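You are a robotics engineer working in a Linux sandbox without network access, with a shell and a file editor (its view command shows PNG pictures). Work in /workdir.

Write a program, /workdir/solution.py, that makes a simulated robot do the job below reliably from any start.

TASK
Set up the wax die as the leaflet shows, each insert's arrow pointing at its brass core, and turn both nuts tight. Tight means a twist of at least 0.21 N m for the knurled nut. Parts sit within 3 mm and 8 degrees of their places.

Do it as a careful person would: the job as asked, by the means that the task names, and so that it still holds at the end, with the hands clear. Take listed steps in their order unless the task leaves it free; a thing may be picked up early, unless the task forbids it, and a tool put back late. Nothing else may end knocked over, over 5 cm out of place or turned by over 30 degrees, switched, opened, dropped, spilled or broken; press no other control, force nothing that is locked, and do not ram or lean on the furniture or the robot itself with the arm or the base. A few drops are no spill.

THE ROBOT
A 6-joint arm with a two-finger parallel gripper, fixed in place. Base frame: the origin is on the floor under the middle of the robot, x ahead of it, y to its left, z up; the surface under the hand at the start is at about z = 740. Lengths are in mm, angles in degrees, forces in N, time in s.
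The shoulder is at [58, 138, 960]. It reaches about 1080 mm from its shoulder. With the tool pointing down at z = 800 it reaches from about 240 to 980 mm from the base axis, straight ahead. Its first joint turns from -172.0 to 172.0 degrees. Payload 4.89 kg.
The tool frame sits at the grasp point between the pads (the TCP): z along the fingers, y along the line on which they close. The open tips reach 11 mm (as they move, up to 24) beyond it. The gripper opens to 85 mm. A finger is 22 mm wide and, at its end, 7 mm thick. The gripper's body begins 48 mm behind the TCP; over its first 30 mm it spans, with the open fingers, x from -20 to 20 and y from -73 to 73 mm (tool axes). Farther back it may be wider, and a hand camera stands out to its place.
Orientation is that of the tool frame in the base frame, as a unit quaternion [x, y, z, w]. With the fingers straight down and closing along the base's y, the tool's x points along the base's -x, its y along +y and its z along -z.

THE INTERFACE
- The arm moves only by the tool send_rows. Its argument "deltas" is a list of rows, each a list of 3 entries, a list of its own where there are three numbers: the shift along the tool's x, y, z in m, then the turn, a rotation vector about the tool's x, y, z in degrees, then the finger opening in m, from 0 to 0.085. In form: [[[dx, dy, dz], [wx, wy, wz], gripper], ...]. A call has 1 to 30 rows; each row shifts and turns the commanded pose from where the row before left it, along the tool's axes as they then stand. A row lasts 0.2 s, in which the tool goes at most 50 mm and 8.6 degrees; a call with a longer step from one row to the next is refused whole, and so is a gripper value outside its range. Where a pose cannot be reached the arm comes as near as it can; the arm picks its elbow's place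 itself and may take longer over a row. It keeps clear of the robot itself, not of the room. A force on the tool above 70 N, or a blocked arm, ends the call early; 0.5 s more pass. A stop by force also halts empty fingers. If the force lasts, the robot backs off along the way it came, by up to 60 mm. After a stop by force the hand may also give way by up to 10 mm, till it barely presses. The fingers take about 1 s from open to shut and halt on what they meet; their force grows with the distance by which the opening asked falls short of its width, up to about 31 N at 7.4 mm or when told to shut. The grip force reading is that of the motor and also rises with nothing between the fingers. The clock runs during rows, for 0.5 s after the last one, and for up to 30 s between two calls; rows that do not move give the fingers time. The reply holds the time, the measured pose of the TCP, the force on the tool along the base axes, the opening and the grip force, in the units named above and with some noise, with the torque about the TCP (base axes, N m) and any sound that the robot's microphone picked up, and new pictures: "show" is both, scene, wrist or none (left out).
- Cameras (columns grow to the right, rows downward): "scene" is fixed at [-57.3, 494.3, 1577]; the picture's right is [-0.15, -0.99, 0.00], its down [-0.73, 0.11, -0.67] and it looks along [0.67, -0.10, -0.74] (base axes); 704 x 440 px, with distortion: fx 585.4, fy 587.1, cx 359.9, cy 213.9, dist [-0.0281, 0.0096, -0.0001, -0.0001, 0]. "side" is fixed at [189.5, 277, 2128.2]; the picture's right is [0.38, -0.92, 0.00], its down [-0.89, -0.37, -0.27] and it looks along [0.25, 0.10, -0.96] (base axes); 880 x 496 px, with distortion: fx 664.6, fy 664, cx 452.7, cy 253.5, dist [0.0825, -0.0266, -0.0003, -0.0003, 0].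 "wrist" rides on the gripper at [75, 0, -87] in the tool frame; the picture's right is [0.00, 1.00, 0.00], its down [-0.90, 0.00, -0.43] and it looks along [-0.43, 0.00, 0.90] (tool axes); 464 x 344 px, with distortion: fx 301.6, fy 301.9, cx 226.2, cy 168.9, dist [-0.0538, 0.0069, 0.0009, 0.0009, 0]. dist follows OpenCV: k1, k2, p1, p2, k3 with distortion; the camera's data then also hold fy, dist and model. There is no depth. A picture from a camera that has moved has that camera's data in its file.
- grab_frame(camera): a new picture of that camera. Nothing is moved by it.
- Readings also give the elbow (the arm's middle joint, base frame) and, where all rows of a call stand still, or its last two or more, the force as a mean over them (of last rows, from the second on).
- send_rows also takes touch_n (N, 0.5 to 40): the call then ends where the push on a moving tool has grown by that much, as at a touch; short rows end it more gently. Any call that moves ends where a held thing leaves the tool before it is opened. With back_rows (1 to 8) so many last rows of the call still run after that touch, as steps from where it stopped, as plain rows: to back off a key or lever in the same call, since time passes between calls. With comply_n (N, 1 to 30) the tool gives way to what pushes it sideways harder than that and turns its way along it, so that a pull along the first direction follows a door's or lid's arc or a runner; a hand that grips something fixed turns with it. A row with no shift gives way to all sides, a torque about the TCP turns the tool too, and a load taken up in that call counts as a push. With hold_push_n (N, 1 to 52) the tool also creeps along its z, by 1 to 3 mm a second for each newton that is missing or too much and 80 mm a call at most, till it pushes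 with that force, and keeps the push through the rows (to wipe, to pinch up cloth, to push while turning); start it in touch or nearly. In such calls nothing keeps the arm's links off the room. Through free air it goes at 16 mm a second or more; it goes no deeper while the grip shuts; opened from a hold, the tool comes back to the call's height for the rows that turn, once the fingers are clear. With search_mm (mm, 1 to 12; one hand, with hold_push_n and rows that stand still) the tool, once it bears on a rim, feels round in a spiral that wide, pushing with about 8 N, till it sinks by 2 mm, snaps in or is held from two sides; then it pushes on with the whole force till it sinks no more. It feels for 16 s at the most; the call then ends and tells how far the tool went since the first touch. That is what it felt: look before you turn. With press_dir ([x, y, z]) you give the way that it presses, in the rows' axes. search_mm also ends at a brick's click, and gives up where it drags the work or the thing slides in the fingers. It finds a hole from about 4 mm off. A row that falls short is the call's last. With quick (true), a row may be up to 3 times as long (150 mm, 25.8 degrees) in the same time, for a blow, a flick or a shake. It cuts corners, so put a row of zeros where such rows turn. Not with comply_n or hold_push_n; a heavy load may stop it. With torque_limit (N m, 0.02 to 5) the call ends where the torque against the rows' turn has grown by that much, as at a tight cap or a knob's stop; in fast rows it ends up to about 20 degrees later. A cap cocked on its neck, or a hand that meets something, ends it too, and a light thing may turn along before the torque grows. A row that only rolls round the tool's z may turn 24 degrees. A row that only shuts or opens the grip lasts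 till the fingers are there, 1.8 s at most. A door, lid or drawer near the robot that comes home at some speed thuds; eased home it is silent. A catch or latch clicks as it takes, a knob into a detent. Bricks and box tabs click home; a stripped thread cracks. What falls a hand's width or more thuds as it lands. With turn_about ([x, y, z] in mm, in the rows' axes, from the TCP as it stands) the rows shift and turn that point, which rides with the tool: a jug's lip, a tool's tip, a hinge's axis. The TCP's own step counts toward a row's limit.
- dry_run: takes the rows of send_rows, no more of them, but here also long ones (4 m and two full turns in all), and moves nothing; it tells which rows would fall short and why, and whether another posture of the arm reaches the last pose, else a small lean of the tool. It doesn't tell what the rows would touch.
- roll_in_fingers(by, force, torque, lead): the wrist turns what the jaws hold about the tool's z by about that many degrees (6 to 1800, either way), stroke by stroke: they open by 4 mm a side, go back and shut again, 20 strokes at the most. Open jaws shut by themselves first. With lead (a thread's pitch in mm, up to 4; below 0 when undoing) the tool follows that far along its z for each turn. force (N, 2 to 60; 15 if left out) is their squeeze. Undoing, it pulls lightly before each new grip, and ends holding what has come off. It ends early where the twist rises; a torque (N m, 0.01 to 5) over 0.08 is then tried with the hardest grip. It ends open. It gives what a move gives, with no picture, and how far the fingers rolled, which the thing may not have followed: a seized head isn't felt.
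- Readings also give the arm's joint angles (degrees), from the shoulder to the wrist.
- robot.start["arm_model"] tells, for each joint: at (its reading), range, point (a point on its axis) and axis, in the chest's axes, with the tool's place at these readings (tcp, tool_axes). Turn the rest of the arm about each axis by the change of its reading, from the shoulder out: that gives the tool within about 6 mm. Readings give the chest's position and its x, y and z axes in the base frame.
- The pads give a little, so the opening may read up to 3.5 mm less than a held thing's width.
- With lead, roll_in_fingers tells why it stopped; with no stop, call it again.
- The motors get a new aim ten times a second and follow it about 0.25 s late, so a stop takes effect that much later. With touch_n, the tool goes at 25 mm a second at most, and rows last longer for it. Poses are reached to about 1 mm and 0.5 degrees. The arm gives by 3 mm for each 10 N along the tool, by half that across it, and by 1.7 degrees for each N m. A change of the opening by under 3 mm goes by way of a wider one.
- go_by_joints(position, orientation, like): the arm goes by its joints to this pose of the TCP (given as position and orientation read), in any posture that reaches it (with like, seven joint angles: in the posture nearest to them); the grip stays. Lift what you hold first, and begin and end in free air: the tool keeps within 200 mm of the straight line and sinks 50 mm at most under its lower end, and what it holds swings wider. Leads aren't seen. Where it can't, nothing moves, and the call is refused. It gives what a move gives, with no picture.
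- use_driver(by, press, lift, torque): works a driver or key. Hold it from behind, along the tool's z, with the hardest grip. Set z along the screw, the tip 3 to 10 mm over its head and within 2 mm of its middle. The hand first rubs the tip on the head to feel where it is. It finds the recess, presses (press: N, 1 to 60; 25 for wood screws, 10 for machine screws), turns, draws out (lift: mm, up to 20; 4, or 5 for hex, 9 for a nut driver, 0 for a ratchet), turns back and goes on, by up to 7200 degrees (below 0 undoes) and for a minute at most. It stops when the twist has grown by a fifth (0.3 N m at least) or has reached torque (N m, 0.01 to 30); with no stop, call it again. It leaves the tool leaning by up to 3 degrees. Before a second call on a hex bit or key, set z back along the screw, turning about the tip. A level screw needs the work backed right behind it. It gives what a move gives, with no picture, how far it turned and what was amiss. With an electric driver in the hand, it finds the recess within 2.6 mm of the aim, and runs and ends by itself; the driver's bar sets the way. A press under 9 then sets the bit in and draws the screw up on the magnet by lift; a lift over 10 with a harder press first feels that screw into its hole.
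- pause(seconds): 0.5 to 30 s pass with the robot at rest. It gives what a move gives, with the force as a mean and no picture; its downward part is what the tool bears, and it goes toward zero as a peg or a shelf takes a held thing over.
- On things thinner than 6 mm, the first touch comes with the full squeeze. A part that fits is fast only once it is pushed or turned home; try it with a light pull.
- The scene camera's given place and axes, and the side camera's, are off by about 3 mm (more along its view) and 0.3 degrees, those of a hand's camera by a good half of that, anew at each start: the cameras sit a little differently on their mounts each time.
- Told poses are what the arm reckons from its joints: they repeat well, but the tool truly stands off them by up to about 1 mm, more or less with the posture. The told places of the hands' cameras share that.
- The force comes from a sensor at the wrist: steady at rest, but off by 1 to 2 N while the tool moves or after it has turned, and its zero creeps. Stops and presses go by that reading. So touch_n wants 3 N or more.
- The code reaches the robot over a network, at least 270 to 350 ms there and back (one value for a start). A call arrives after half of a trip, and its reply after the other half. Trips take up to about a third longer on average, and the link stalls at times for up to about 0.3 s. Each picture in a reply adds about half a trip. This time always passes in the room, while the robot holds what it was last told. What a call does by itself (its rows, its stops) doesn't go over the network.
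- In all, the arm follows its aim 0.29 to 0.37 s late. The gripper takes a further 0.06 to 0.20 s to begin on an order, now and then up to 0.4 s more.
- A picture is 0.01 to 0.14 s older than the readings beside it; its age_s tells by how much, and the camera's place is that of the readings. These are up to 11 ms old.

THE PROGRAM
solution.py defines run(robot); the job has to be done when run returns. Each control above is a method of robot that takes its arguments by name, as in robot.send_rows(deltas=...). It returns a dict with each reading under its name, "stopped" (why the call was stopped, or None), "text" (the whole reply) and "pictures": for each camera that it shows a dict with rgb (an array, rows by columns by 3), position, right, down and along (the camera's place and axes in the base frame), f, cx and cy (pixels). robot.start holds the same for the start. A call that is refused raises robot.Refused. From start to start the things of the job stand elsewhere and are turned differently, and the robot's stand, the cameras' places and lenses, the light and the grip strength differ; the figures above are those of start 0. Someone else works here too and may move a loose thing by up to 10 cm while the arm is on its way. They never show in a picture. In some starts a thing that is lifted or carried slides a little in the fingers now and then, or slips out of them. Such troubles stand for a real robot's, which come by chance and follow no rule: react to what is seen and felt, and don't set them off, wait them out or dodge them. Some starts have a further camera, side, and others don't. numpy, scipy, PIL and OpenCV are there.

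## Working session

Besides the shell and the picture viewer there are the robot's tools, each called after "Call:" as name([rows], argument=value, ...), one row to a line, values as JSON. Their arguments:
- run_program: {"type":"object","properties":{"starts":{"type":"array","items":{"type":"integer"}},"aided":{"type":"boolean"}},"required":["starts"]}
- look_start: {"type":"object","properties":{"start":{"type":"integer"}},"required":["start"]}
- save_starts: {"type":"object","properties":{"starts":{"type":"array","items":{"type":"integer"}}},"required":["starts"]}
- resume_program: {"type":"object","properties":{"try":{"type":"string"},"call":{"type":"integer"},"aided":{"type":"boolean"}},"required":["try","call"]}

Start 0 reads:
time: 0.0
position: [542.9, 139.6, 1063.4]
orientation: [0.0, 1.0, 0.0, 0.0]
ft_force: [0.0, 0.0, 0.0]
ft_torque: [0.0, 0.0, 0.0]
opening: 85.3
finger_force: 0.1
joint angles: [0.7, 0.1, 0.0, 101.6, 101.7, 90.0, 0.7]
elbow: [60.1, 6.9, 1385.1]
chest position: [-0.1, -0.0, 960.0]
chest axes: [[1.0, 0.0, 0.0], [0.0, 1.0, 0.0], [0.0, 0.0, 1.0]]
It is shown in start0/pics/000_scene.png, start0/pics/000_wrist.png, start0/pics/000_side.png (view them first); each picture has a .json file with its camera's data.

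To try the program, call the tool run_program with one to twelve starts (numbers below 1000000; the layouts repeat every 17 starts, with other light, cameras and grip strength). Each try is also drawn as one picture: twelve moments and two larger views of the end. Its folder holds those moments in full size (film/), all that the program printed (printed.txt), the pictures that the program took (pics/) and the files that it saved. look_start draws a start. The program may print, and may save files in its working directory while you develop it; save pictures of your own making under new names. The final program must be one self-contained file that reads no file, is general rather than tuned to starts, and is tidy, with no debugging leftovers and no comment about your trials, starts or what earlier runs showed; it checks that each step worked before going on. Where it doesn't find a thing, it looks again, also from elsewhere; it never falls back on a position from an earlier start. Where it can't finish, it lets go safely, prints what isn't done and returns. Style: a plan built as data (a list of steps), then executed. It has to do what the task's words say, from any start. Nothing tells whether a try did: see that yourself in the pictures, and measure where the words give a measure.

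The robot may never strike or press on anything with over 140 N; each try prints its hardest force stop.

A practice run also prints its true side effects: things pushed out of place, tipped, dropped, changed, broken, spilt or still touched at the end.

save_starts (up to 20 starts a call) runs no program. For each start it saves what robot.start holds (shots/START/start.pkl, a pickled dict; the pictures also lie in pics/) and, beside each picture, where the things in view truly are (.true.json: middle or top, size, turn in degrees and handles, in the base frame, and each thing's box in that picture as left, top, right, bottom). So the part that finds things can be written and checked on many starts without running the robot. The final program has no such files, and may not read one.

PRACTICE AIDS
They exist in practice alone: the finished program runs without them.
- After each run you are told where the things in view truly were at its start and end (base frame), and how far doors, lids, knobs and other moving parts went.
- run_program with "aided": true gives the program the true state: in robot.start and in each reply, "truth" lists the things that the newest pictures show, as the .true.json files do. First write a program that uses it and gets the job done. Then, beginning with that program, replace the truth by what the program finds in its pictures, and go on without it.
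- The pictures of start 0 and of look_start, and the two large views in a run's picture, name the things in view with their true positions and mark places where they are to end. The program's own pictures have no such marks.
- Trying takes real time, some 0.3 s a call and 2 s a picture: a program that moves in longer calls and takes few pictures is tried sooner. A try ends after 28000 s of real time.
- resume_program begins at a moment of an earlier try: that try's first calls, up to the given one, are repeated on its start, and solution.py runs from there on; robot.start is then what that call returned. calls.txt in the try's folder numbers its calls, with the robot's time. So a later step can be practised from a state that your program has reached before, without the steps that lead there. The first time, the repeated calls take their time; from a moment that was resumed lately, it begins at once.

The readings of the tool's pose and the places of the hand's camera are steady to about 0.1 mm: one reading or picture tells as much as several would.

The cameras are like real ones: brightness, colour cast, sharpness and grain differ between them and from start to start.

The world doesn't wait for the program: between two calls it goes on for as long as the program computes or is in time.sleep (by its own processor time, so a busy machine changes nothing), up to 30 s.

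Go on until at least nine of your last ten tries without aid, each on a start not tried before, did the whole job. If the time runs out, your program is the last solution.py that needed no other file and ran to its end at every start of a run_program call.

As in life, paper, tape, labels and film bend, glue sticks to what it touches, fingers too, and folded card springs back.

```bash
cd /workdir; ls -laR . | head -50; cat start0/pics/*.json; nproc; free -g; python3 -c "import cv2, scipy, numpy; print(cv2.__version__, scipy.__version__, numpy.__version__)"
```

```text
.:
total 16
drwxr-xr-x  4 agent agent 4096 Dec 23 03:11 .
drwxr-xr-x 22 root  root  4096 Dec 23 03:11 ..
drwxr-xr-x  2 agent agent 4096 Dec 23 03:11 pics
drwxr-xr-x  3 agent agent 4096 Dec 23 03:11 start0

./pics:
total 8
drwxr-xr-x 2 agent agent 4096 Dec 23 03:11 .
drwxr-xr-x 4 agent agent 4096 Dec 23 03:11 ..

./start0:
total 12
drwxr-xr-x 3 agent agent 4096 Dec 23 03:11 .
drwxr-xr-x 4 agent agent 4096 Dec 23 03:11 ..
drwxr-xr-x 2 agent agent 4096 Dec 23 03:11 pics

./start0/pics:
total 1276
drwxr-xr-x 2 agent agent   4096 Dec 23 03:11 .
drwxr-xr-x 3 agent agent   4096 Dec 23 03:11 ..
-rw-r--r-- 1 agent agent    276 Jan  1  1970 000_scene.json
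-rw-r--r-- 1 agent agent 435981 Jan  1  1970 000_scene.png
-rw-r--r-- 1 agent agent    274 Jan  1  1970 000_side.json
-rw-r--r-- 1 agent agent 652648 Jan  1  1970 000_side.png
-rw-r--r-- 1 agent agent    271 Jan  1  1970 000_wrist.json
-rw-r--r-- 1 agent agent 189148 Jan  1  1970 000_wrist.png
{"position": [-57.3, 494.3, 1577.0], "right": [-0.1456, -0.9893, 0.0], "down": [-0.7314, 0.1076, -0.6733], "along": [0.6662, -0.098, -0.7393], "f": 585.4, "cx": 359.9, "cy": 213.9, "fy": 587.1, "dist": [-0.0281, 0.0096, -0.0001, -0.0001, 0], "model": "radial", "age_s": 0.113}{"position": [189.5, 277.0, 2128.2], "right": [0.3811, -0.9245, 0.0], "down": [-0.89, -0.3669, -0.2709], "along": [0.2505, 0.1032, -0.9626], "f": 664.6, "cx": 452.7, "cy": 253.5, "fy": 664.0, "dist": [0.0825, -0.0266, -0.0003, -0.0003, 0], "model": "radial", "age_s": 0.119}{"position": [467.3, 138.3, 1151.1], "right": [0.0009, 1.0, 0.0007], "down": [0.9026, -0.0011, 0.4304], "along": [0.4304, 0.0002, -0.9026], "f": 301.6, "cx": 226.2, "cy": 168.9, "fy": 301.9, "dist": [-0.0538, 0.0069, 0.0009, 0.0009, 0], "model": "radial", "age_s": 0.021}2
               total        used        free      shared  buff/cache   available
Mem:               3           0           3           0           0           3
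Swap:              0           0           0
4.12.0 1.16.1 2.3.5
```

View /workdir/start0/pics/000_scene.png

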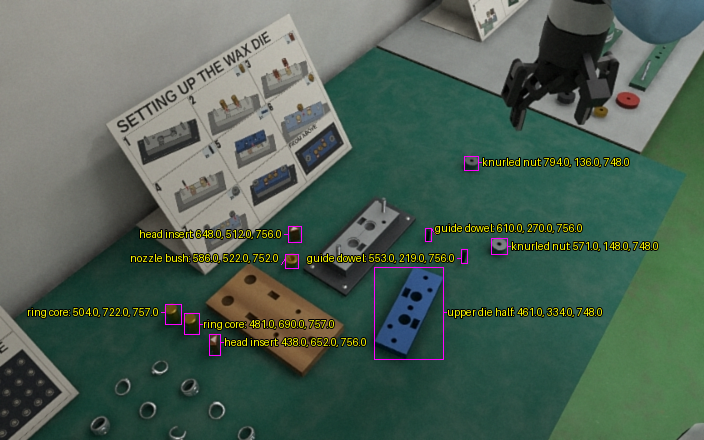

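View /workdir/start0/pics/000_wrist.png

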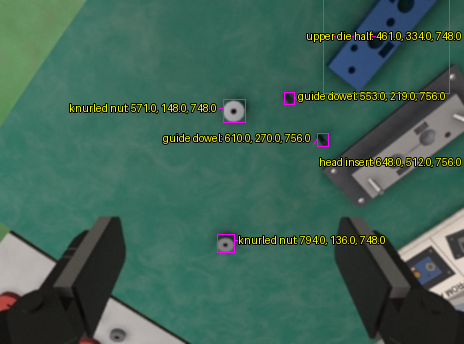

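View /workdir/start0/pics/000_side.png

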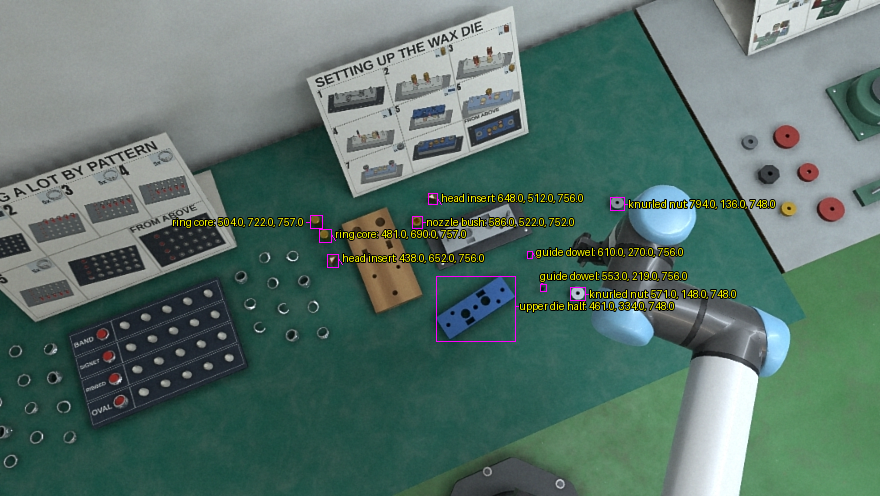

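Call:
save_starts(starts=[0,1,2,3,4,5,6,7,8,9,10,11,12,13,14,15,16])

```text
shots/0: start.pkl, pics/000_scene.true.json, pics/000_wrist.true.json, pics/000_side.true.json
shots/1: start.pkl, pics/000_scene.true.json, pics/000_wrist.true.json, pics/000_side.true.json
shots/2: start.pkl, pics/000_scene.true.json, pics/000_wrist.true.json, pics/000_side.true.json
shots/3: start.pkl, pics/000_scene.true.json, pics/000_wrist.true.json, pics/000_side.true.json
shots/4: start.pkl, pics/000_scene.true.json, pics/000_wrist.true.json, pics/000_side.true.json
shots/5: start.pkl, pics/000_scene.true.json, pics/000_wrist.true.json, pics/000_side.true.json
shots/6: start.pkl, pics/000_scene.true.json, pics/000_wrist.true.json, pics/000_side.true.json
shots/7: start.pkl, pics/000_scene.true.json, pics/000_wrist.true.json, pics/000_side.true.json
shots/8: start.pkl, pics/000_scene.true.json, pics/000_wrist.true.json, pics/000_side.true.json
shots/9: start.pkl, pics/000_scene.true.json, pics/000_wrist.true.json, pics/000_side.true.json
shots/10: start.pkl, pics/000_scene.true.json, pics/000_wrist.true.json, pics/000_side.true.json
shots/11: start.pkl, pics/000_scene.true.json, pics/000_wrist.true.json, pics/000_side.true.json
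shots/12: start.pkl, pics/000_scene.true.json, pics/000_wrist.true.json, pics/000_side.true.json
shots/13: start.pkl, pics/000_scene.true.json, pics/000_wrist.true.json, pics/000_side.true.json
shots/14: start.pkl, pics/000_scene.true.json, pics/000_wrist.true.json, pics/000_side.true.json
shots/15: start.pkl, pics/000_scene.true.json, pics/000_wrist.true.json, pics/000_side.true.json
shots/16: start.pkl, pics/000_scene.true.json, pics/000_wrist.true.json, pics/000_side.true.json
```

Call:
look_start(start=1)

```text
time: 0.0
position: [236.2, 547.0, 1026.8]
orientation: [0.0, 1.0, 0.0, 0.0]
ft_force: [0.0, 0.0, 0.0]
ft_torque: [0.0, 0.0, 0.0]
opening: 85.1
finger_force: 0.0
joint angles: [58.6, 11.1, 0.0, 94.9, 106.1, 90.0, 58.6]
elbow: [97.1, 74.1, 1377.0]
chest position: [-0.0, -0.1, 960.0]
chest axes: [[1.0, 0.0, 0.0], [0.0, 1.0, 0.0], [0.0, 0.0, 1.0]]
pictures: runs/002_start1/pics/000_scene.png, runs/002_start1/pics/000_wrist.png, runs/002_start1/pics/000_side.png
```

```bash
cd /workdir; cat shots/0/pics/000_scene.true.json; echo; python3 -c "
import pickle
d=pickle.load(open('shots/0/start.pkl','rb'))
for k,v in d.items():
    if k!='pictures': print(k,':',v)
for k,v in d['pictures'].items():
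    print(k,{a:(b if a!='rgb' else b.shape) for a,b in v.items()})
"; ls -R shots/0 runs
```

```text
{"time_s": 0.0, "things": [{"name": "ring core", "centre": [504.0, 722.0, 757.0], "size": [20.0, 20.0, 34.0], "yaw": -146.0, "tilt": 0, "foot_top_z": [740.0, 774.0], "box": [165, 304, 181, 324]}, {"name": "guide dowel", "centre": [553.0, 219.0, 756.0], "size": [8.0, 8.0, 32.0], "yaw": -144.0, "tilt": 0, "foot_top_z": [740.0, 772.0], "box": [461, 249, 467, 263]}, {"name": "head insert", "centre": [438.0, 652.0, 756.0], "size": [18.0, 10.0, 32.0], "yaw": 176.0, "tilt": 0, "foot_top_z": [740.0, 772.0], "box": [209, 334, 220, 355]}, {"name": "ring core", "centre": [481.0, 690.0, 757.0], "size": [20.0, 20.0, 34.0], "yaw": -31.0, "tilt": 0, "foot_top_z": [740.0, 774.0], "box": [184, 313, 199, 334]}, {"name": "guide dowel", "centre": [610.0, 270.0, 756.0], "size": [8.0, 8.0, 32.0], "yaw": -115.0, "tilt": 0, "foot_top_z": [740.0, 772.0], "box": [425, 228, 431, 241]}, {"name": "head insert", "centre": [648.0, 512.0, 756.0], "size": [18.0, 10.0, 32.0], "yaw": 101.0, "tilt": 0, "foot_top_z": [740.0, 772.0], "box": [288, 226, 301, 242]}, {"name": "upper die half", "centre": [461.0, 334.0, 748.0], "size": [164.0, 54.0, 16.0], "yaw": -34.0, "tilt": 0, "foot_top_z": [740.0, 756.0], "box": [374, 267, 443, 359]}, {"name": "nozzle bush", "centre": [586.0, 522.0, 752.0], "size": [22.0, 22.0, 24.0], "yaw": -120.0, "tilt": 0, "foot_top_z": [740.0, 764.0], "box": [285, 254, 298, 268]}, {"name": "knurled nut", "centre": [571.0, 148.0, 748.0], "size": [28.0, 28.0, 16.0], "yaw": 65.0, "tilt": 0, "foot_top_z": [740.0, 756.0], "box": [491, 238, 507, 254]}, {"name": "knurled nut", "centre": [794.0, 136.0, 748.0], "size": [28.0, 28.0, 16.0], "yaw": 61.0, "tilt": 0, "foot_top_z": [740.0, 756.0], "box":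 [464, 156, 478, 170]}]}
stopped : None
text : time: 0.0
position: [542.9, 139.6, 1063.4]
orientation: [0.0, 1.0, 0.0, 0.0]
ft_force: [0.0, 0.0, 0.0]
ft_torque: [0.0, 0.0, 0.0]
opening: 85.3
finger_force: 0.1
joint angles: [0.7, 0.1, 0.0, 101.6, 101.7, 90.0, 0.7]
elbow: [60.1, 6.9, 1385.1]
chest position: [-0.1, -0.0, 960.0]
chest axes: [[1.0, 0.0, 0.0], [0.0, 1.0, 0.0], [0.0, 0.0, 1.0]]
time : 0.0
position : [542.9, 139.6, 1063.4]
orientation : [0.0, 1.0, 0.0, 0.0]
ft_force : [0.0, 0.0, 0.0]
ft_torque : [0.0, 0.0, 0.0]
opening : 85.3
finger_force : 0.1
joint angles : [0.7, 0.1, 0.0, 101.6, 101.7, 90.0, 0.7]
elbow : [60.1, 6.9, 1385.1]
chest position : [-0.1, -0.0, 960.0]
chest axes : [[1.0, 0.0, 0.0], [0.0, 1.0, 0.0], [0.0, 0.0, 1.0]]
arm_model : {'at': [0.68, 0.07, 0.0, 101.63, 101.74, 90.0, 0.68], 'range': [[-170.0, 170.0], [-95.0, 112.0], [0.0, 0.0], [2.0, 164.0], [-66.0, 273.0], [-170.0, 170.0], [-175.0, 175.0]], 'point': [[60.0, 0.0, 0.0], [58.4, 138.0, 0.0], [58.4, 138.0, 0.0], [60.5, 7.0, 425.0], [444.3, 11.6, 345.5], [442.8, 138.5, 345.5], [542.8, 139.7, 245.6]], 'axis': [[0.0, 0.0, 1.0], [-0.0118, 0.9999, 0.0], [0.0, 0.0, 0.0], [-0.0118, 0.9999, 0.0], [0.0118, -0.9999, 0.0], [-0.9999, -0.0118, -0.0006], [0.0006, 0.0, -1.0]], 'slides': [False, False, False, False, False, False, False], 'tcp': [542.9, 139.7, 103.5], 'tool_axes': [[-1.0, 0.0, -0.0006], [0.0, 1.0, 0.0], [0.0006, 0.0, -1.0]]}
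scene {'position': array([ -57.3,  494.3, 1577. ]), 'right': array([-0.1456, -0.9893,  0.    ]), 'down': array([-0.7314,  0.1076, -0.6733]), 'along': array([ 0.6662, -0.098 , -0.7393]), 'f': 585.4, 'cx': 359.9, 'cy': 213.9, 'fy': 587.1, 'dist': array([-0.0281,  0.0096, -0.0001, -0.0001,  0.    ]), 'model': 'radial', 'age_s': 0.113, 'rgb': (440, 704, 3)}
wrist {'position': array([ 467.3,  138.3, 1151.1]), 'right': array([9.e-04, 1.e+00, 7.e-04]), 'down': array([ 0.9026, -0.0011,  0.4304]), 'along': array([ 4.304e-01,  2.000e-04, -9.026e-01]), 'f': 301.6, 'cx': 226.2, 'cy': 168.9, 'fy': 301.9, 'dist': array([-0.0538,  0.0069,  0.0009,  0.0009,  0.    ]), 'model': 'radial', 'age_s': 0.021, 'rgb': (344, 464, 3)}
side {'position': array([ 189.5,  277. , 2128.2]), 'right': array([ 0.3811, -0.9245,  0.    ]), 'down': array([-0.89  , -0.3669, -0.2709]), 'along': array([ 0.2505,  0.1032, -0.9626]), 'f': 664.6, 'cx': 452.7, 'cy': 253.5, 'fy': 664.0, 'dist': array([ 0.0825, -0.0266, -0.0003, -0.0003,  0.    ]), 'model': 'radial', 'age_s': 0.119, 'rgb': (496, 880, 3)}
runs:
002_start1

runs/002_start1:
pics

runs/002_start1/pics:
000_scene.json
000_scene.png
000_side.json
000_side.png
000_wrist.json
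000_wrist.png

shots/0:
pics
start.pkl

shots/0/pics:
000_scene.json
000_scene.png
000_scene.true.json
000_side.json
000_side.png
000_side.true.json
000_wrist.json
000_wrist.png
000_wrist.true.json
```

View /workdir/runs/002_start1/pics/000_scene.png

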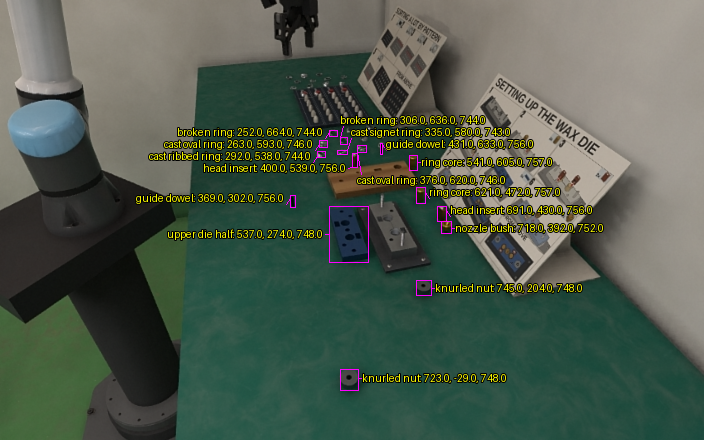

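View /workdir/runs/002_start1/pics/000_side.png

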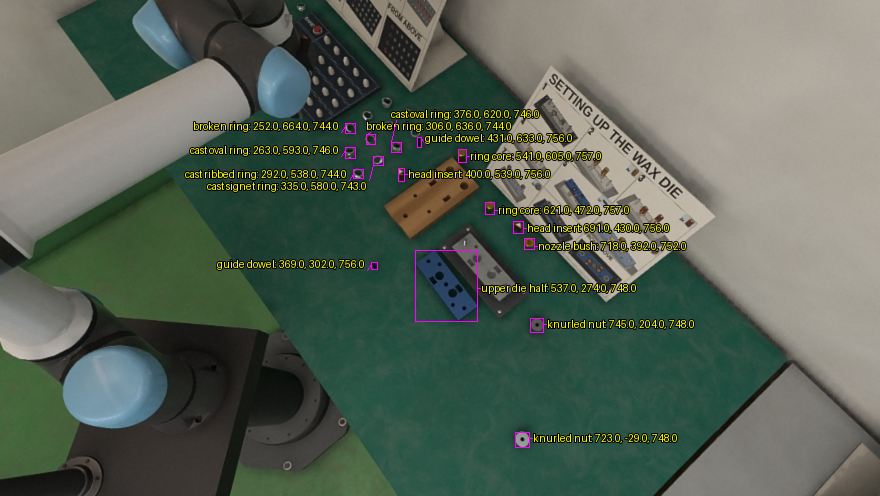

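```bash
cd /workdir; mkdir -p v; cat > mont.py <<'E'
import pickle,numpy as np,cv2,sys
def mont(ims,n):
    h=max(i.shape[0] for i in ims);w=max(i.shape[1] for i in ims)
    r=(len(ims)+n-1)//n
    o=np.zeros((r*h,n*w,3),np.uint8)
    for k,i in enumerate(ims):
        if i.ndim==2:i=np.dstack([i]*3)
        o[k//n*h:k//n*h+i.shape[0],k%n*w:k%n*w+i.shape[1]]=i
    return o
def save(p,im): cv2.imwrite(p,im[...,::-1] if im.ndim==3 else im)
if __name__=='__main__':
    D=[pickle.load(open(f'shots/{s}/start.pkl','rb')) for s in range(17)]
    for j in range(3):
        ims=[]
        for s in range(j*6,min(17,j*6+6)):
            im=D[s]['pictures']['scene']['rgb'].copy(); cv2.putText(im,str(s),(5,25),0,1,(255,255,0),2); ims.append(im)
        save(f'v/scene{j}.png',mont(ims,2))
    for s,d in enumerate(D): print(s,d['position'],d['joint angles'],d['chest position'],list(d['pictures']),d['pictures']['scene']['position'],d['pictures']['wrist']['f'],d['pictures']['wrist']['rgb'].shape,d['pictures']['scene']['rgb'].shape)
E
python3 mont.py
```

```text
0 [542.9, 139.6, 1063.4] [0.7, 0.1, 0.0, 101.6, 101.7, 90.0, 0.7] [-0.1, -0.0, 960.0] ['scene', 'wrist', 'side'] [ -57.3  494.3 1577. ] 301.6 (344, 464, 3) (440, 704, 3)
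1 [236.2, 547.0, 1026.8] [58.6, 11.1, 0.0, 94.9, 106.1, 90.0, 58.6] [-0.0, -0.1, 960.0] ['scene', 'wrist', 'side'] [ 934.6 -359.2 1359. ] 301.6 (344, 464, 3) (440, 704, 3)
2 [285.8, 501.4, 1096.6] [51.7, 5.9, 0.0, 90.5, 96.4, 90.0, 51.7] [0.1, 0.0, 960.1] ['scene', 'wrist', 'side'] [ 700.9 -266.5 1607.8] 301.6 (344, 464, 3) (440, 704, 3)
3 [609.2, 60.9, 1080.5] [-7.7, 6.6, 0.0, 92.2, 98.8, 89.9, -7.7] [0.1, -0.1, 959.9] ['scene', 'wrist', 'side'] [-354.1  594.1 1718.7] 301.6 (344, 464, 3) (440, 704, 3)
4 [229.1, 483.4, 1043.4] [55.6, 2.0, 0.0, 102.6, 104.7, 90.0, 55.5] [-0.0, 0.1, 960.0] ['scene', 'wrist', 'side'] [ 839.1 -176.4 1606.5] 301.6 (344, 464, 3) (440, 704, 3)
5 [320.5, 358.8, 1047.9] [36.4, -7.9, 0.0, 111.3, 103.4, 90.0, 36.5] [-0.2, -0.0, 960.0] ['scene', 'wrist', 'side'] [ 546.8 -217.6 1545.6] 301.6 (344, 464, 3) (440, 704, 3)
6 [423.5, 240.9, 1029.3] [15.6, -8.3, 0.0, 114.5, 106.2, 90.0, 15.5] [-0.1, 0.1, 959.9] ['scene', 'wrist', 'side'] [1003.1 -204.3 1593.8] 301.6 (344, 464, 3) (440, 704, 3)
7 [375.9, 390.3, 1085.4] [35.5, -0.5, 0.0, 99.0, 98.4, 90.0, 35.5] [-0.0, 0.1, 960.2] ['scene', 'wrist', 'side'] [ 720.1 -297.5 1583.2] 301.6 (344, 464, 3) (440, 704, 3)
8 [548.3, 114.9, 1025.0] [-2.3, 1.3, 0.0, 106.2, 107.4, 90.0, -2.3] [-0.0, -0.0, 960.0] ['scene', 'wrist', 'side'] [ 933.6 -490.  1834.2] 301.6 (344, 464, 3) (440, 704, 3)
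9 [555.4, 77.6, 1005.4] [-6.6, 2.2, 0.0, 108.3, 110.5, 90.1, -6.9] [0.0, -0.0, 960.1] ['scene', 'wrist', 'side'] [  32.4  500.7 1544.8] 301.6 (344, 464, 3) (440, 704, 3)
10 [500.1, -60.7, 1043.4] [-25.4, -7.7, 0.0, 111.8, 104.2, 90.0, -25.4] [0.2, -0.0, 960.0] ['scene', 'wrist', 'side'] [  43.8  586.8 1479.8] 301.6 (344, 464, 3) (440, 704, 3)
11 [552.8, 92.1, 1056.1] [-5.0, 0.0, 0.0, 102.8, 102.9, 89.9, -5.0] [-0.1, -0.2, 960.0] ['scene', 'wrist', 'side'] [ -19.3  503.2 1581.3] 301.6 (344, 464, 3) (440, 704, 3)
12 [63.4, 609.1, 1012.4] [76.9, 16.2, 0.0, 90.6, 106.8, 90.0, 76.9] [0.2, -0.0, 960.1] ['scene', 'wrist', 'side'] [ 699.6 -387.1 1926.1] 301.6 (344, 464, 3) (440, 704, 3)
13 [445.9, 375.0, 1085.8] [29.8, 4.5, 0.0, 93.8, 98.3, 90.0, 29.8] [0.1, -0.0, 959.9] ['scene', 'wrist', 'side'] [ 857.4 -317.3 1912.3] 301.6 (344, 464, 3) (440, 704, 3)
14 [519.2, 378.5, 1020.6] [26.4, 14.1, 0.0, 92.1, 106.2, 89.8, 26.4] [0.1, 0.0, 959.9] ['scene', 'wrist', 'side'] [-113.4  482.9 1431.2] 301.6 (344, 464, 3) (440, 704, 3)
15 [554.9, 80.7, 1035.1] [-6.3, 0.9, 0.0, 105.1, 106.0, 90.0, -6.2] [0.0, 0.1, 960.0] ['scene', 'wrist', 'side'] [ 838.7  -78.3 1657.1] 301.6 (344, 464, 3) (440, 704, 3)
16 [449.1, 417.6, 1093.1] [33.5, 8.8, 0.0, 87.7, 96.6, 90.0, 33.4] [0.1, 0.1, 960.2] ['scene', 'wrist', 'side'] [ 790.9 -313.5 1507.3] 301.6 (344, 464, 3) (440, 704, 3)
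```

View /workdir/v/scene0.png

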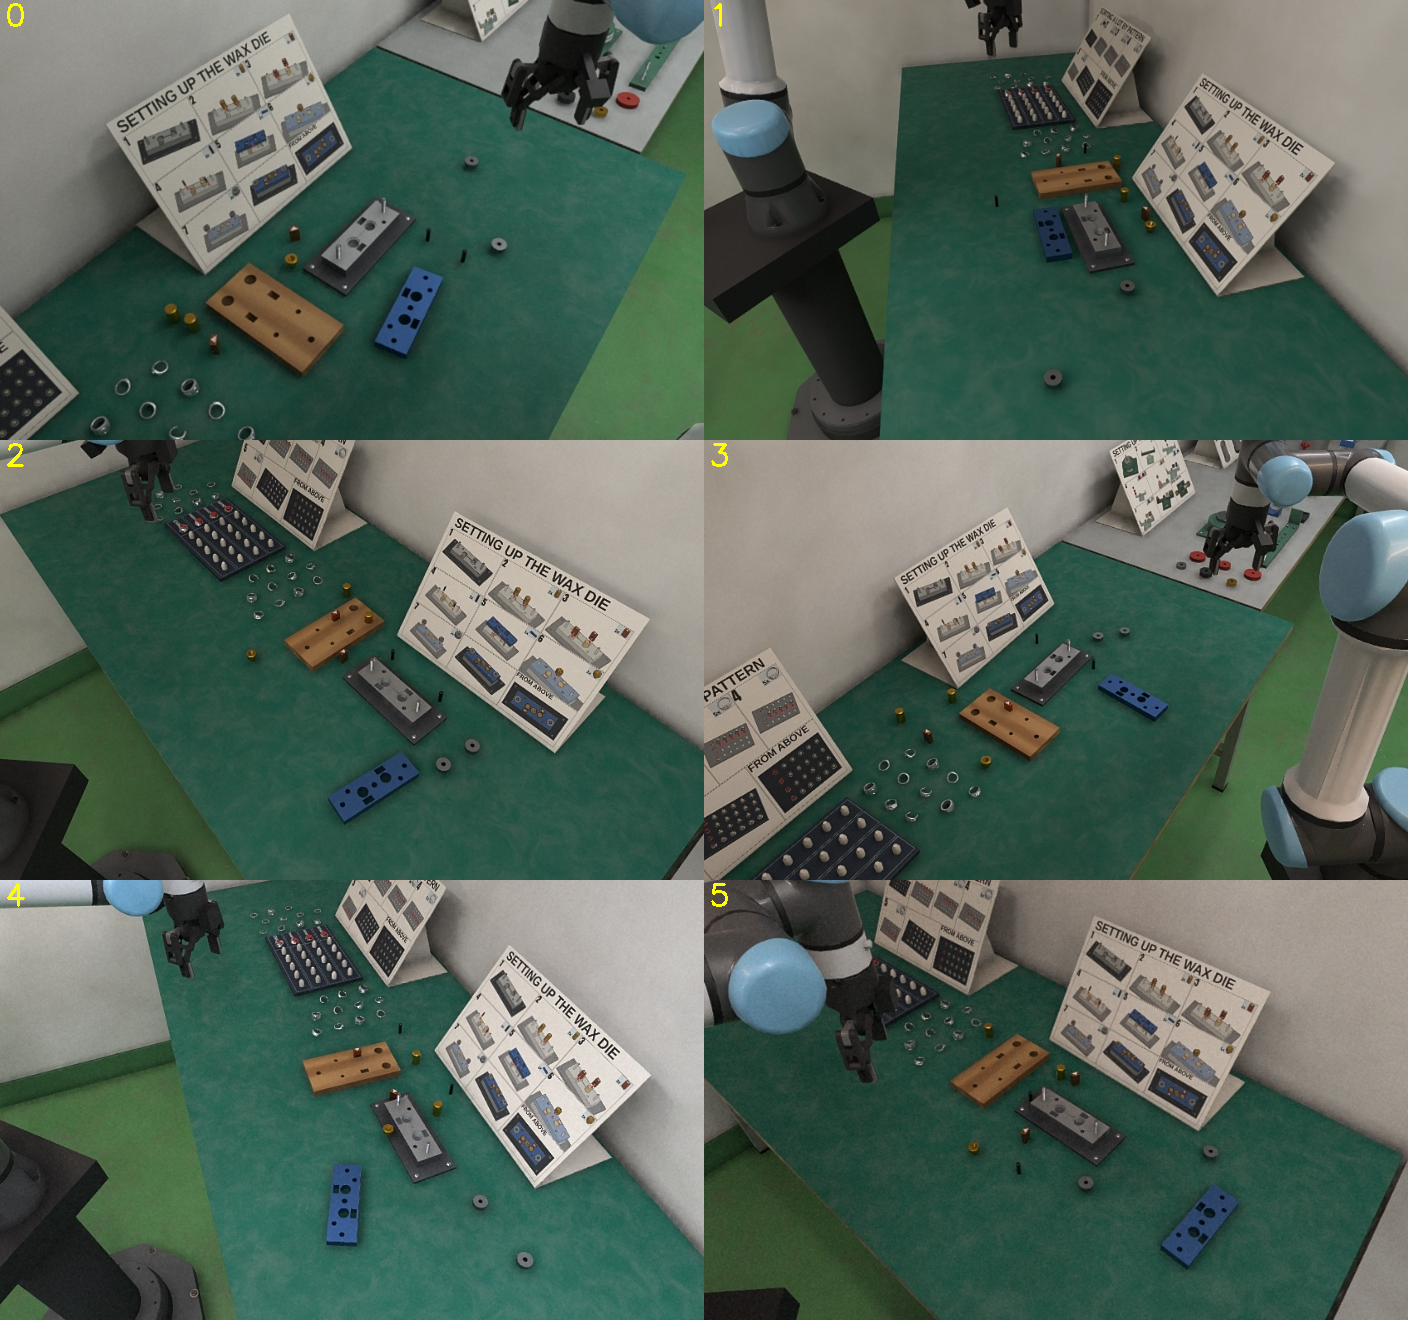

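View /workdir/v/scene1.png

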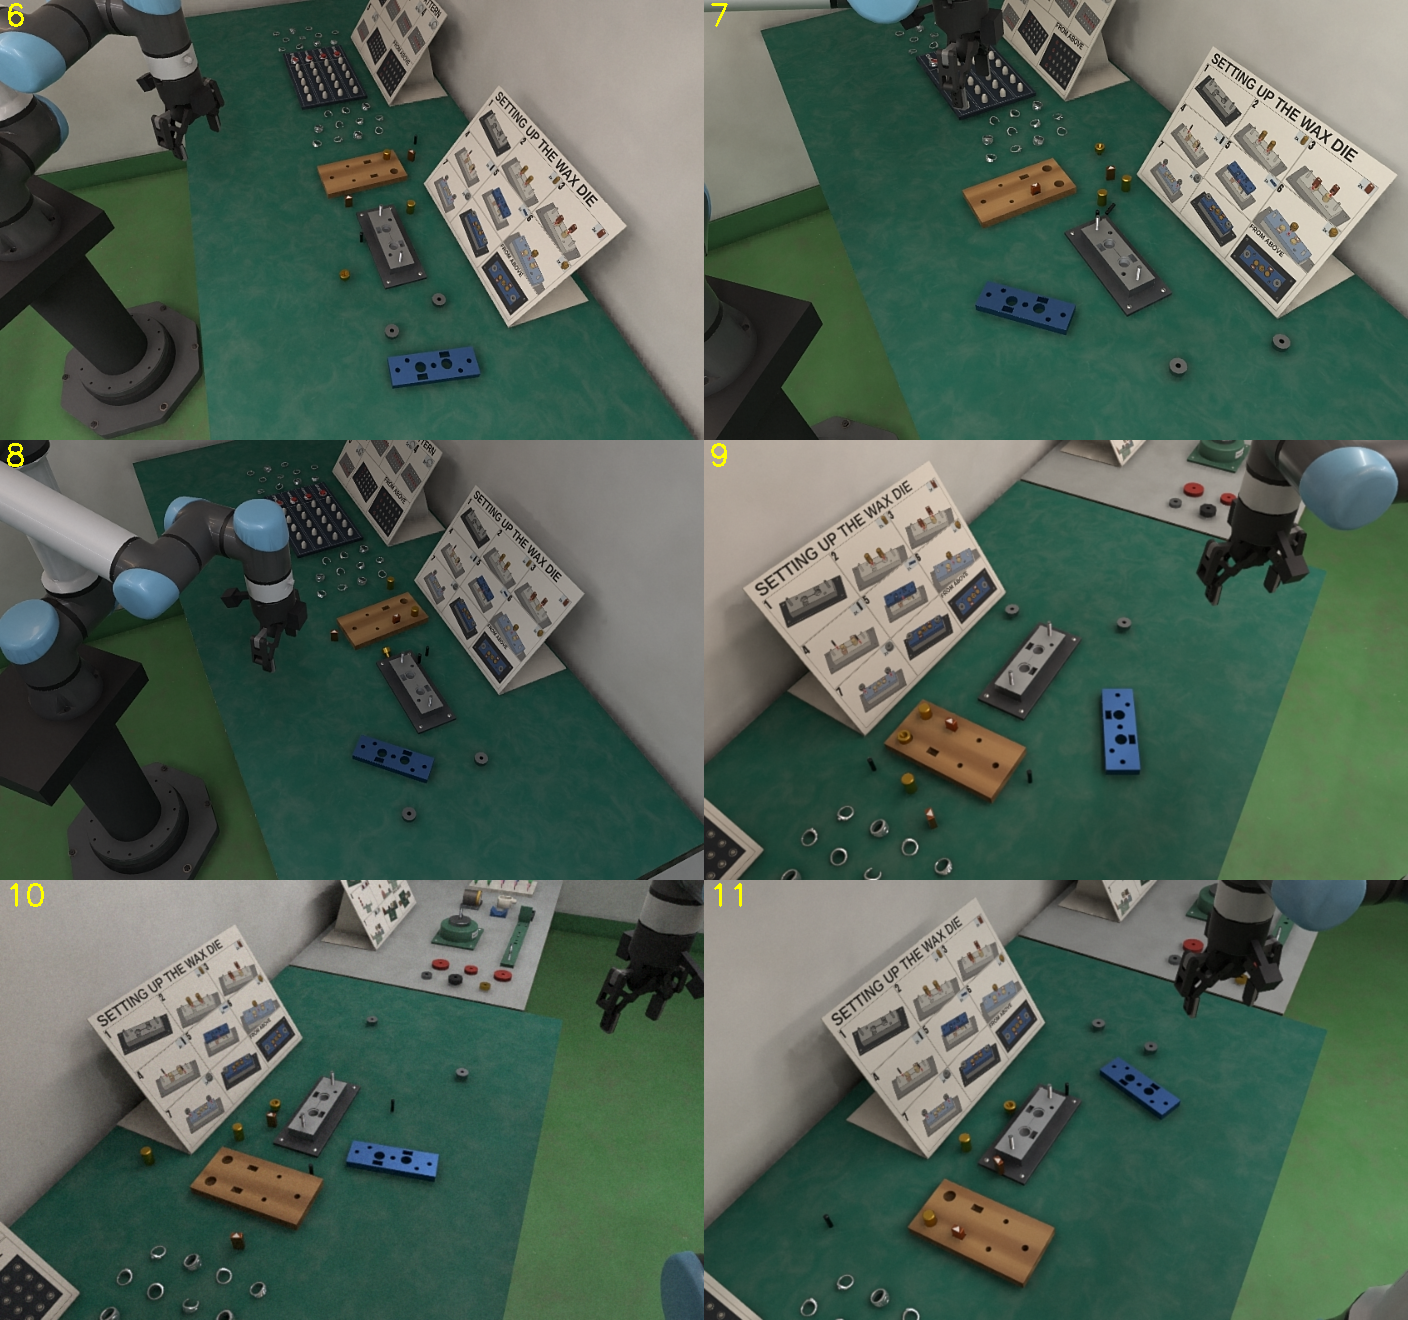

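View /workdir/v/scene2.png

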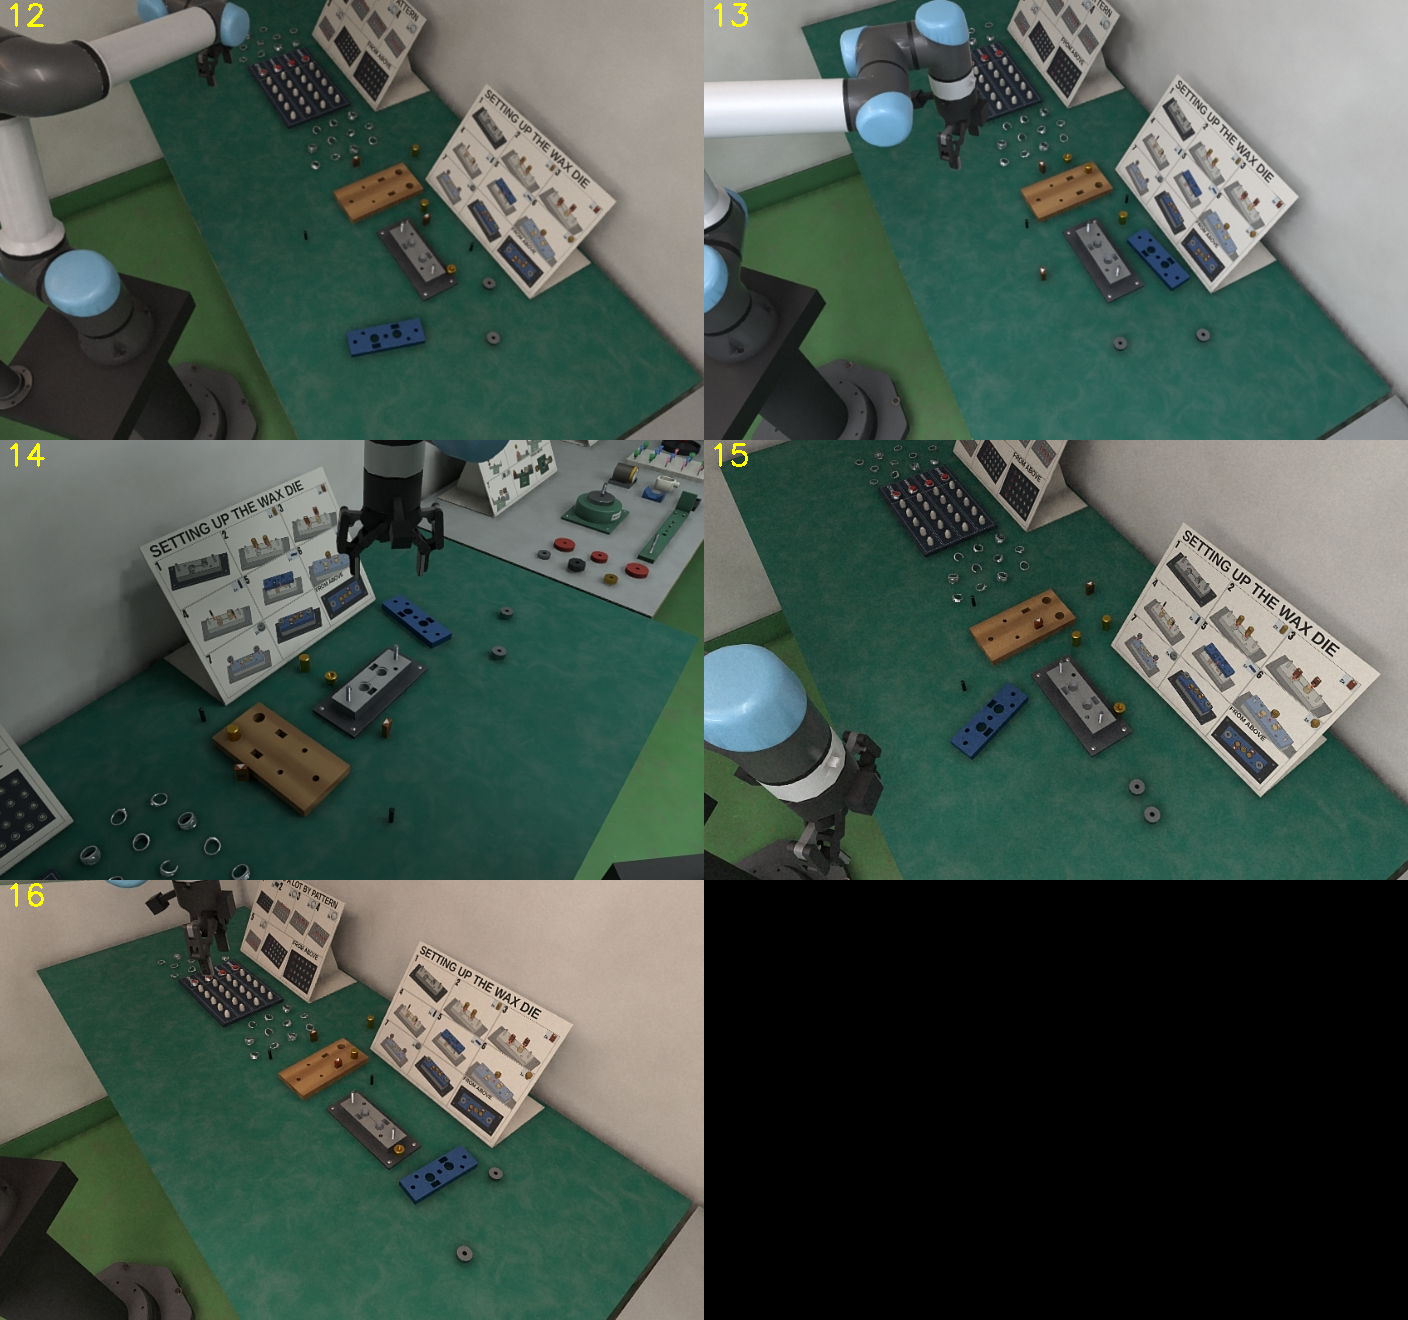

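```bash
cd /workdir; cat > truth.py <<'E'
import json,glob
def truth(s):
    T={}
    for f in glob.glob(f'shots/{s}/pics/*.true.json'):
        for t in json.load(open(f))['things']:
            T[(t['name'],tuple(t.get('centre',t.get('top',[]))))]=t
    return [T[k] for k in sorted(T)]
if __name__=='__main__':
  for s in range(17):
    print('--',s,'; '.join(f"{t['name'].split()[-1]} {[int(x) for x in t['centre']]} y{t['yaw']:.0f}"+(f" TILT{t['tilt']}" if t['tilt'] else '') for t in truth(s) if 'ring' != t['name'].split()[-1]))
E
python3 truth.py; python3 -c "
from truth import *
print({(t['name'],tuple(t['size']),tuple(t.keys())) for s in range(17) for t in truth(s)})"
```

```text
-- 0 dowel [553, 219, 756] y-144; dowel [610, 270, 756] y-115; insert [438, 652, 756] y176; insert [648, 512, 756] y101; nut [571, 148, 748] y65; nut [794, 136, 748] y61; bush [586, 522, 752] y-120; core [481, 690, 757] y-31; core [504, 722, 757] y-146; half [461, 334, 748] y-34
-- 1 dowel [369, 302, 756] y-3; dowel [431, 633, 756] y-127; insert [400, 539, 756] y100; insert [691, 430, 756] y149; nut [723, -29, 748] y51; nut [745, 204, 748] y-19; bush [718, 392, 752] y-65; core [541, 605, 757] y-71; core [621, 472, 757] y79; half [537, 274, 748] y-48
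-- 2 dowel [720, 462, 756] y138; dowel [822, 356, 756] y6; insert [585, 559, 762] y45; insert [613, 449, 756] y52; nut [823, 202, 748] y-14; nut [879, 246, 748] y-17; bush [412, 437, 752] y113; core [601, 657, 757] y38; core [661, 559, 763] y-45; half [697, 152, 748] y-142
-- 3 dowel [725, 325, 756] y-157; dowel [850, 451, 756] y-124; insert [553, 735, 756] y-133; insert [604, 552, 762] y43; nut [835, 288, 748] y-17; nut [844, 213, 748] y-56; bush [458, 615, 752] y-165; core [626, 796, 757] y-169; core [669, 678, 757] y-70; half [602, 258, 748] y-141
-- 4 dowel [558, 762, 756] y-38; dowel [734, 611, 756] y-162; insert [496, 627, 762] y41; insert [624, 535, 764] y-14; nut [864, 356, 748] y95; nut [964, 274, 748] y-173; bush [646, 441, 760] y170; block [496, 591, 749] y-49; core [629, 676, 757] y-93; core [722, 542, 757] y-127; half [626, 257, 748] y110
-- 5 dowel [514, 350, 756] y-147; dowel [543, 524, 764] y86; insert [530, 428, 756] y-119; insert [643, 579, 756] y23; nut [636, 309, 748] y-163; nut [885, 361, 748] y-159; bush [429, 403, 752] y-61; block [481, 629, 749] y-45; core [451, 759, 757] y87; core [613, 600, 757] y-86; half [827, 211, 748] y43
-- 6 dowel [670, 740, 756] y163; dowel [699, 370, 756] y177; insert [620, 452, 756] y-139; insert [687, 675, 756] y173; nut [860, 196, 748] y27; nut [915, 305, 748] y66; bush [716, 263, 752] y179; core [633, 635, 763] y-43; core [760, 506, 757] y90; half [959, 169, 748] y-144
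-- 7 dowel [562, 478, 764] y18; dowel [579, 524, 744] y-17 TILT90; insert [425, 515, 762] y44; insert [558, 615, 756] y-152; nut [760, 203, 748] y-86; nut [916, 292, 748] y39; bush [518, 687, 752] y44; block [389, 518, 749] y-46; core [559, 537, 757] y63; core [597, 591, 757] y127; half [491, 249, 748] y-3
-- 8 dowel [746, 400, 764] y-25; dowel [756, 435, 756] y65; insert [527, 401, 756] y-160; insert [655, 500, 762] y48; nut [843, 20, 748] y-115; nut [947, 193, 748] y119; bush [665, 400, 749] y9 TILT62; core [595, 628, 757] y-47; core [690, 540, 763] y-42; half [773, 130, 748] y0
-- 9 dowel [496, 420, 756] y-129; dowel [590, 657, 756] y-33; insert [469, 578, 756] y-172; insert [623, 521, 762] y45; nut [777, 155, 748] y-22; nut [879, 358, 748] y19; bush [622, 600, 758] y111; core [537, 602, 757] y-140; core [661, 560, 763] y-45; half [544, 251, 748] y-17
-- 10 dowel [648, 425, 756] y-34; dowel [747, 215, 756] y42; insert [555, 582, 756] y68; insert [803, 455, 756] y52; nut [785, 25, 748] y143; nut [1058, 122, 748] y153; bush [843, 436, 752] y-59; core [794, 524, 757] y124; core [799, 694, 757] y-37; half [618, 277, 748] y-126
-- 11 dowel [559, 722, 756] y16; dowel [718, 270, 764] y15; insert [472, 525, 762] y47; insert [580, 435, 764] y19; nut [792, 63, 748] y173; nut [894, 143, 748] y164; bush [711, 385, 752] y175; core [509, 564, 763] y-43; core [651, 481, 757] y-43; half [696, 129, 748] y26
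-- 12 dowel [346, 372, 756] y83; dowel [742, 450, 756] y-76; insert [397, 639, 756] y40; insert [620, 500, 756] y56; nut [798, 362, 748] y-119; nut [827, 227, 748] y-78; bush [707, 366, 760] y-19; core [542, 721, 757] y-122; core [606, 540, 757] y-57; half [602, 167, 748] y-152
-- 13 dowel [526, 461, 756] y71; dowel [740, 610, 756] y-16; insert [504, 645, 756] y144; insert [608, 338, 756] y122; nut [819, 226, 748] y-132; nut [984, 298, 748] y-119; bush [558, 695, 752] y-97; block [587, 594, 749] y-45; core [623, 668, 763] y-45; core [745, 547, 757] y70; half [851, 462, 748] y142
-- 14 dowel [281, 395, 756] y-127; dowel [501, 692, 756] y-150; insert [375, 616, 756] y-91; insert [443, 381, 756] y-35; nut [617, 135, 748] y-96; nut [741, 82, 748] y120; leaflet [746, 573, 873] y-46; bush [570, 467, 752] y-98; block [410, 559, 749] y-45; core [446, 633, 763] y-45; core [613, 515, 757] y155; half [736, 281, 748] y31
-- 15 dowel [476, 667, 756] y148; dowel [525, 446, 756] y164; insert [638, 625, 762] y45; insert [727, 759, 756] y41; nut [893, 307, 748] y-91; nut [925, 262, 748] y-165; bush [839, 452, 760] y51; core [724, 608, 757] y101; core [780, 665, 757] y110; half [598, 387, 748] y-116
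-- 16 dowel [477, 531, 756] y38; dowel [749, 462, 756] y142; insert [579, 615, 756] y-140; insert [662, 501, 762] y47; nut [946, 38, 748] y-83; nut [1021, 213, 748] y-149; bush [822, 245, 760] y41; block [625, 502, 749] y-43; core [699, 540, 763] y-43; core [729, 691, 757] y40; half [907, 207, 748] y38
{('broken ring', (21.0, 22.0, 13.0), ('name', 'centre', 'size', 'yaw', 'tilt', 'foot_top_z', 'box')), ('cast ribbed ring', (23.0, 22.0, 12.0), ('name', 'centre', 'size', 'yaw', 'tilt', 'foot_top_z', 'box')), ('parts block', (104.0, 210.0, 18.0), ('name', 'centre', 'size', 'yaw', 'tilt', 'foot_top_z', 'box')), ('ring core', (20.0, 20.0, 34.0), ('name', 'centre', 'size', 'yaw', 'tilt', 'foot_top_z', 'box')), ('cast signet ring', (26.0, 22.0, 10.0), ('name', 'centre', 'size', 'yaw', 'tilt', 'foot_top_z', 'box')), ('knurled nut', (28.0, 28.0, 16.0), ('name', 'centre', 'size', 'yaw', 'tilt', 'foot_top_z', 'box')), ('guide dowel', (8.0, 8.0, 32.0), ('name', 'centre', 'size', 'yaw', 'tilt', 'foot_top_z', 'box')), ('nozzle bush', (22.0, 22.0, 24.0), ('name', 'centre', 'size', 'yaw', 'tilt', 'foot_top_z', 'box')), ('head insert', (18.0, 10.0, 32.0), ('name', 'centre', 'size', 'yaw', 'tilt', 'foot_top_z', 'box')), ('upper die half', (164.0, 54.0, 16.0), ('name', 'centre', 'size', 'yaw', 'tilt', 'foot_top_z', 'box')), ('cast oval ring', (25.0, 24.0, 16.0), ('name', 'centre', 'size', 'yaw', 'tilt', 'foot_top_z', 'box')), ('leaflet', (420.0, 193.0, 265.0), ('name', 'centre', 'size', 'yaw', 'tilt', 'foot_top_z', 'box'))}
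```

```bash
cd /workdir; cat > geo.py <<'E'
import numpy as np, cv2, pickle
from scipy.spatial.transform import Rotation as Rot
class Cam:
    def __init__(s,p):
        s.rgb=p.get('rgb'); s.pos=np.array(p['position'],float)
        s.R=np.array([p['right'],p['down'],p['along']],float)
        u,_,v=np.linalg.svd(s.R); s.R=u@v
        s.K=np.array([[p['f'],0,p['cx']],[0,p.get('fy',p['f']),p['cy']],[0,0,1.]])
        s.d=np.array(p.get('dist',[0]*5),float)
    def proj(s,P):
        P=np.asarray(P,float); q=(P-s.pos)@s.R.T
        x=q[...,0]/q[...,2];y=q[...,1]/q[...,2];r=x*x+y*y
        k1,k2,p1,p2,k3=s.d; g=1+r*(k1+r*(k2+r*k3))
        return np.stack([s.K[0,0]*(x*g+2*p1*x*y+p2*(r+2*x*x))+s.K[0,2],s.K[1,1]*(y*g+p1*(r+2*y*y)+2*p2*x*y)+s.K[1,2]],-1)
    def ray(s,uv):
        uv=np.asarray(uv,float); n=cv2.undistortPoints(uv.reshape(-1,1,2),s.K,s.d).reshape(-1,2)
        return (np.c_[n,np.ones(len(n))]@s.R).reshape(uv.shape[:-1]+(3,))
    def at(s,uv,z):
        r=s.ray(uv); return s.pos+r*((z-s.pos[2])/r[...,2:3])
    def top(s,c,z,half,res,yaw=0,interp=cv2.INTER_CUBIC):
        hx,hy=(half,half) if np.isscalar(half) else half
        a=np.arange(-hx,hx+1e-6,res);b=np.arange(hy,-hy-1e-6,-res)
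        A,B=np.meshgrid(a,b);cs,sn=np.cos(np.radians(yaw)),np.sin(np.radians(yaw))
        uv=s.proj(np.stack([c[0]+A*cs-B*sn,c[1]+A*sn+B*cs,np.full_like(A,z)],-1)).astype(np.float32)
        return cv2.remap(s.rgb,uv[...,0],uv[...,1],interp)
def start(s): return pickle.load(open(f'shots/{s}/start.pkl','rb'))
def loadpic(p):
    import json
    d=json.load(open(p[:-4]+'.json')); d['rgb']=cv2.imread(p)[...,::-1].copy(); return d
E
python3 -c "
from geo import *; from mont import *
ims=[]
for s in [0,7,8,10]:
  for k in ['scene','side']:
    c=Cam(start(s)['pictures'][k]); ims.append(c.top((650,380),745,(500,450),1.4))
save('v/a.png',mont(ims[:4],2))
c=Cam(start(0)['pictures']['scene']); print(c.at([[360,236],[205,275],[351,149],[275,315]],764), c.at([[205,275],[351,149]],740))
"
```

```text
[[621.69811295 394.20942467 764.        ]
 [573.87505879 670.60455624 764.        ]
 [858.93874626 378.28067644 764.        ]
 [476.05349604 555.33408293 764.        ]] [[592.50753285 675.80911879 740.        ]
 [885.98638452 374.85575175 740.        ]]
```

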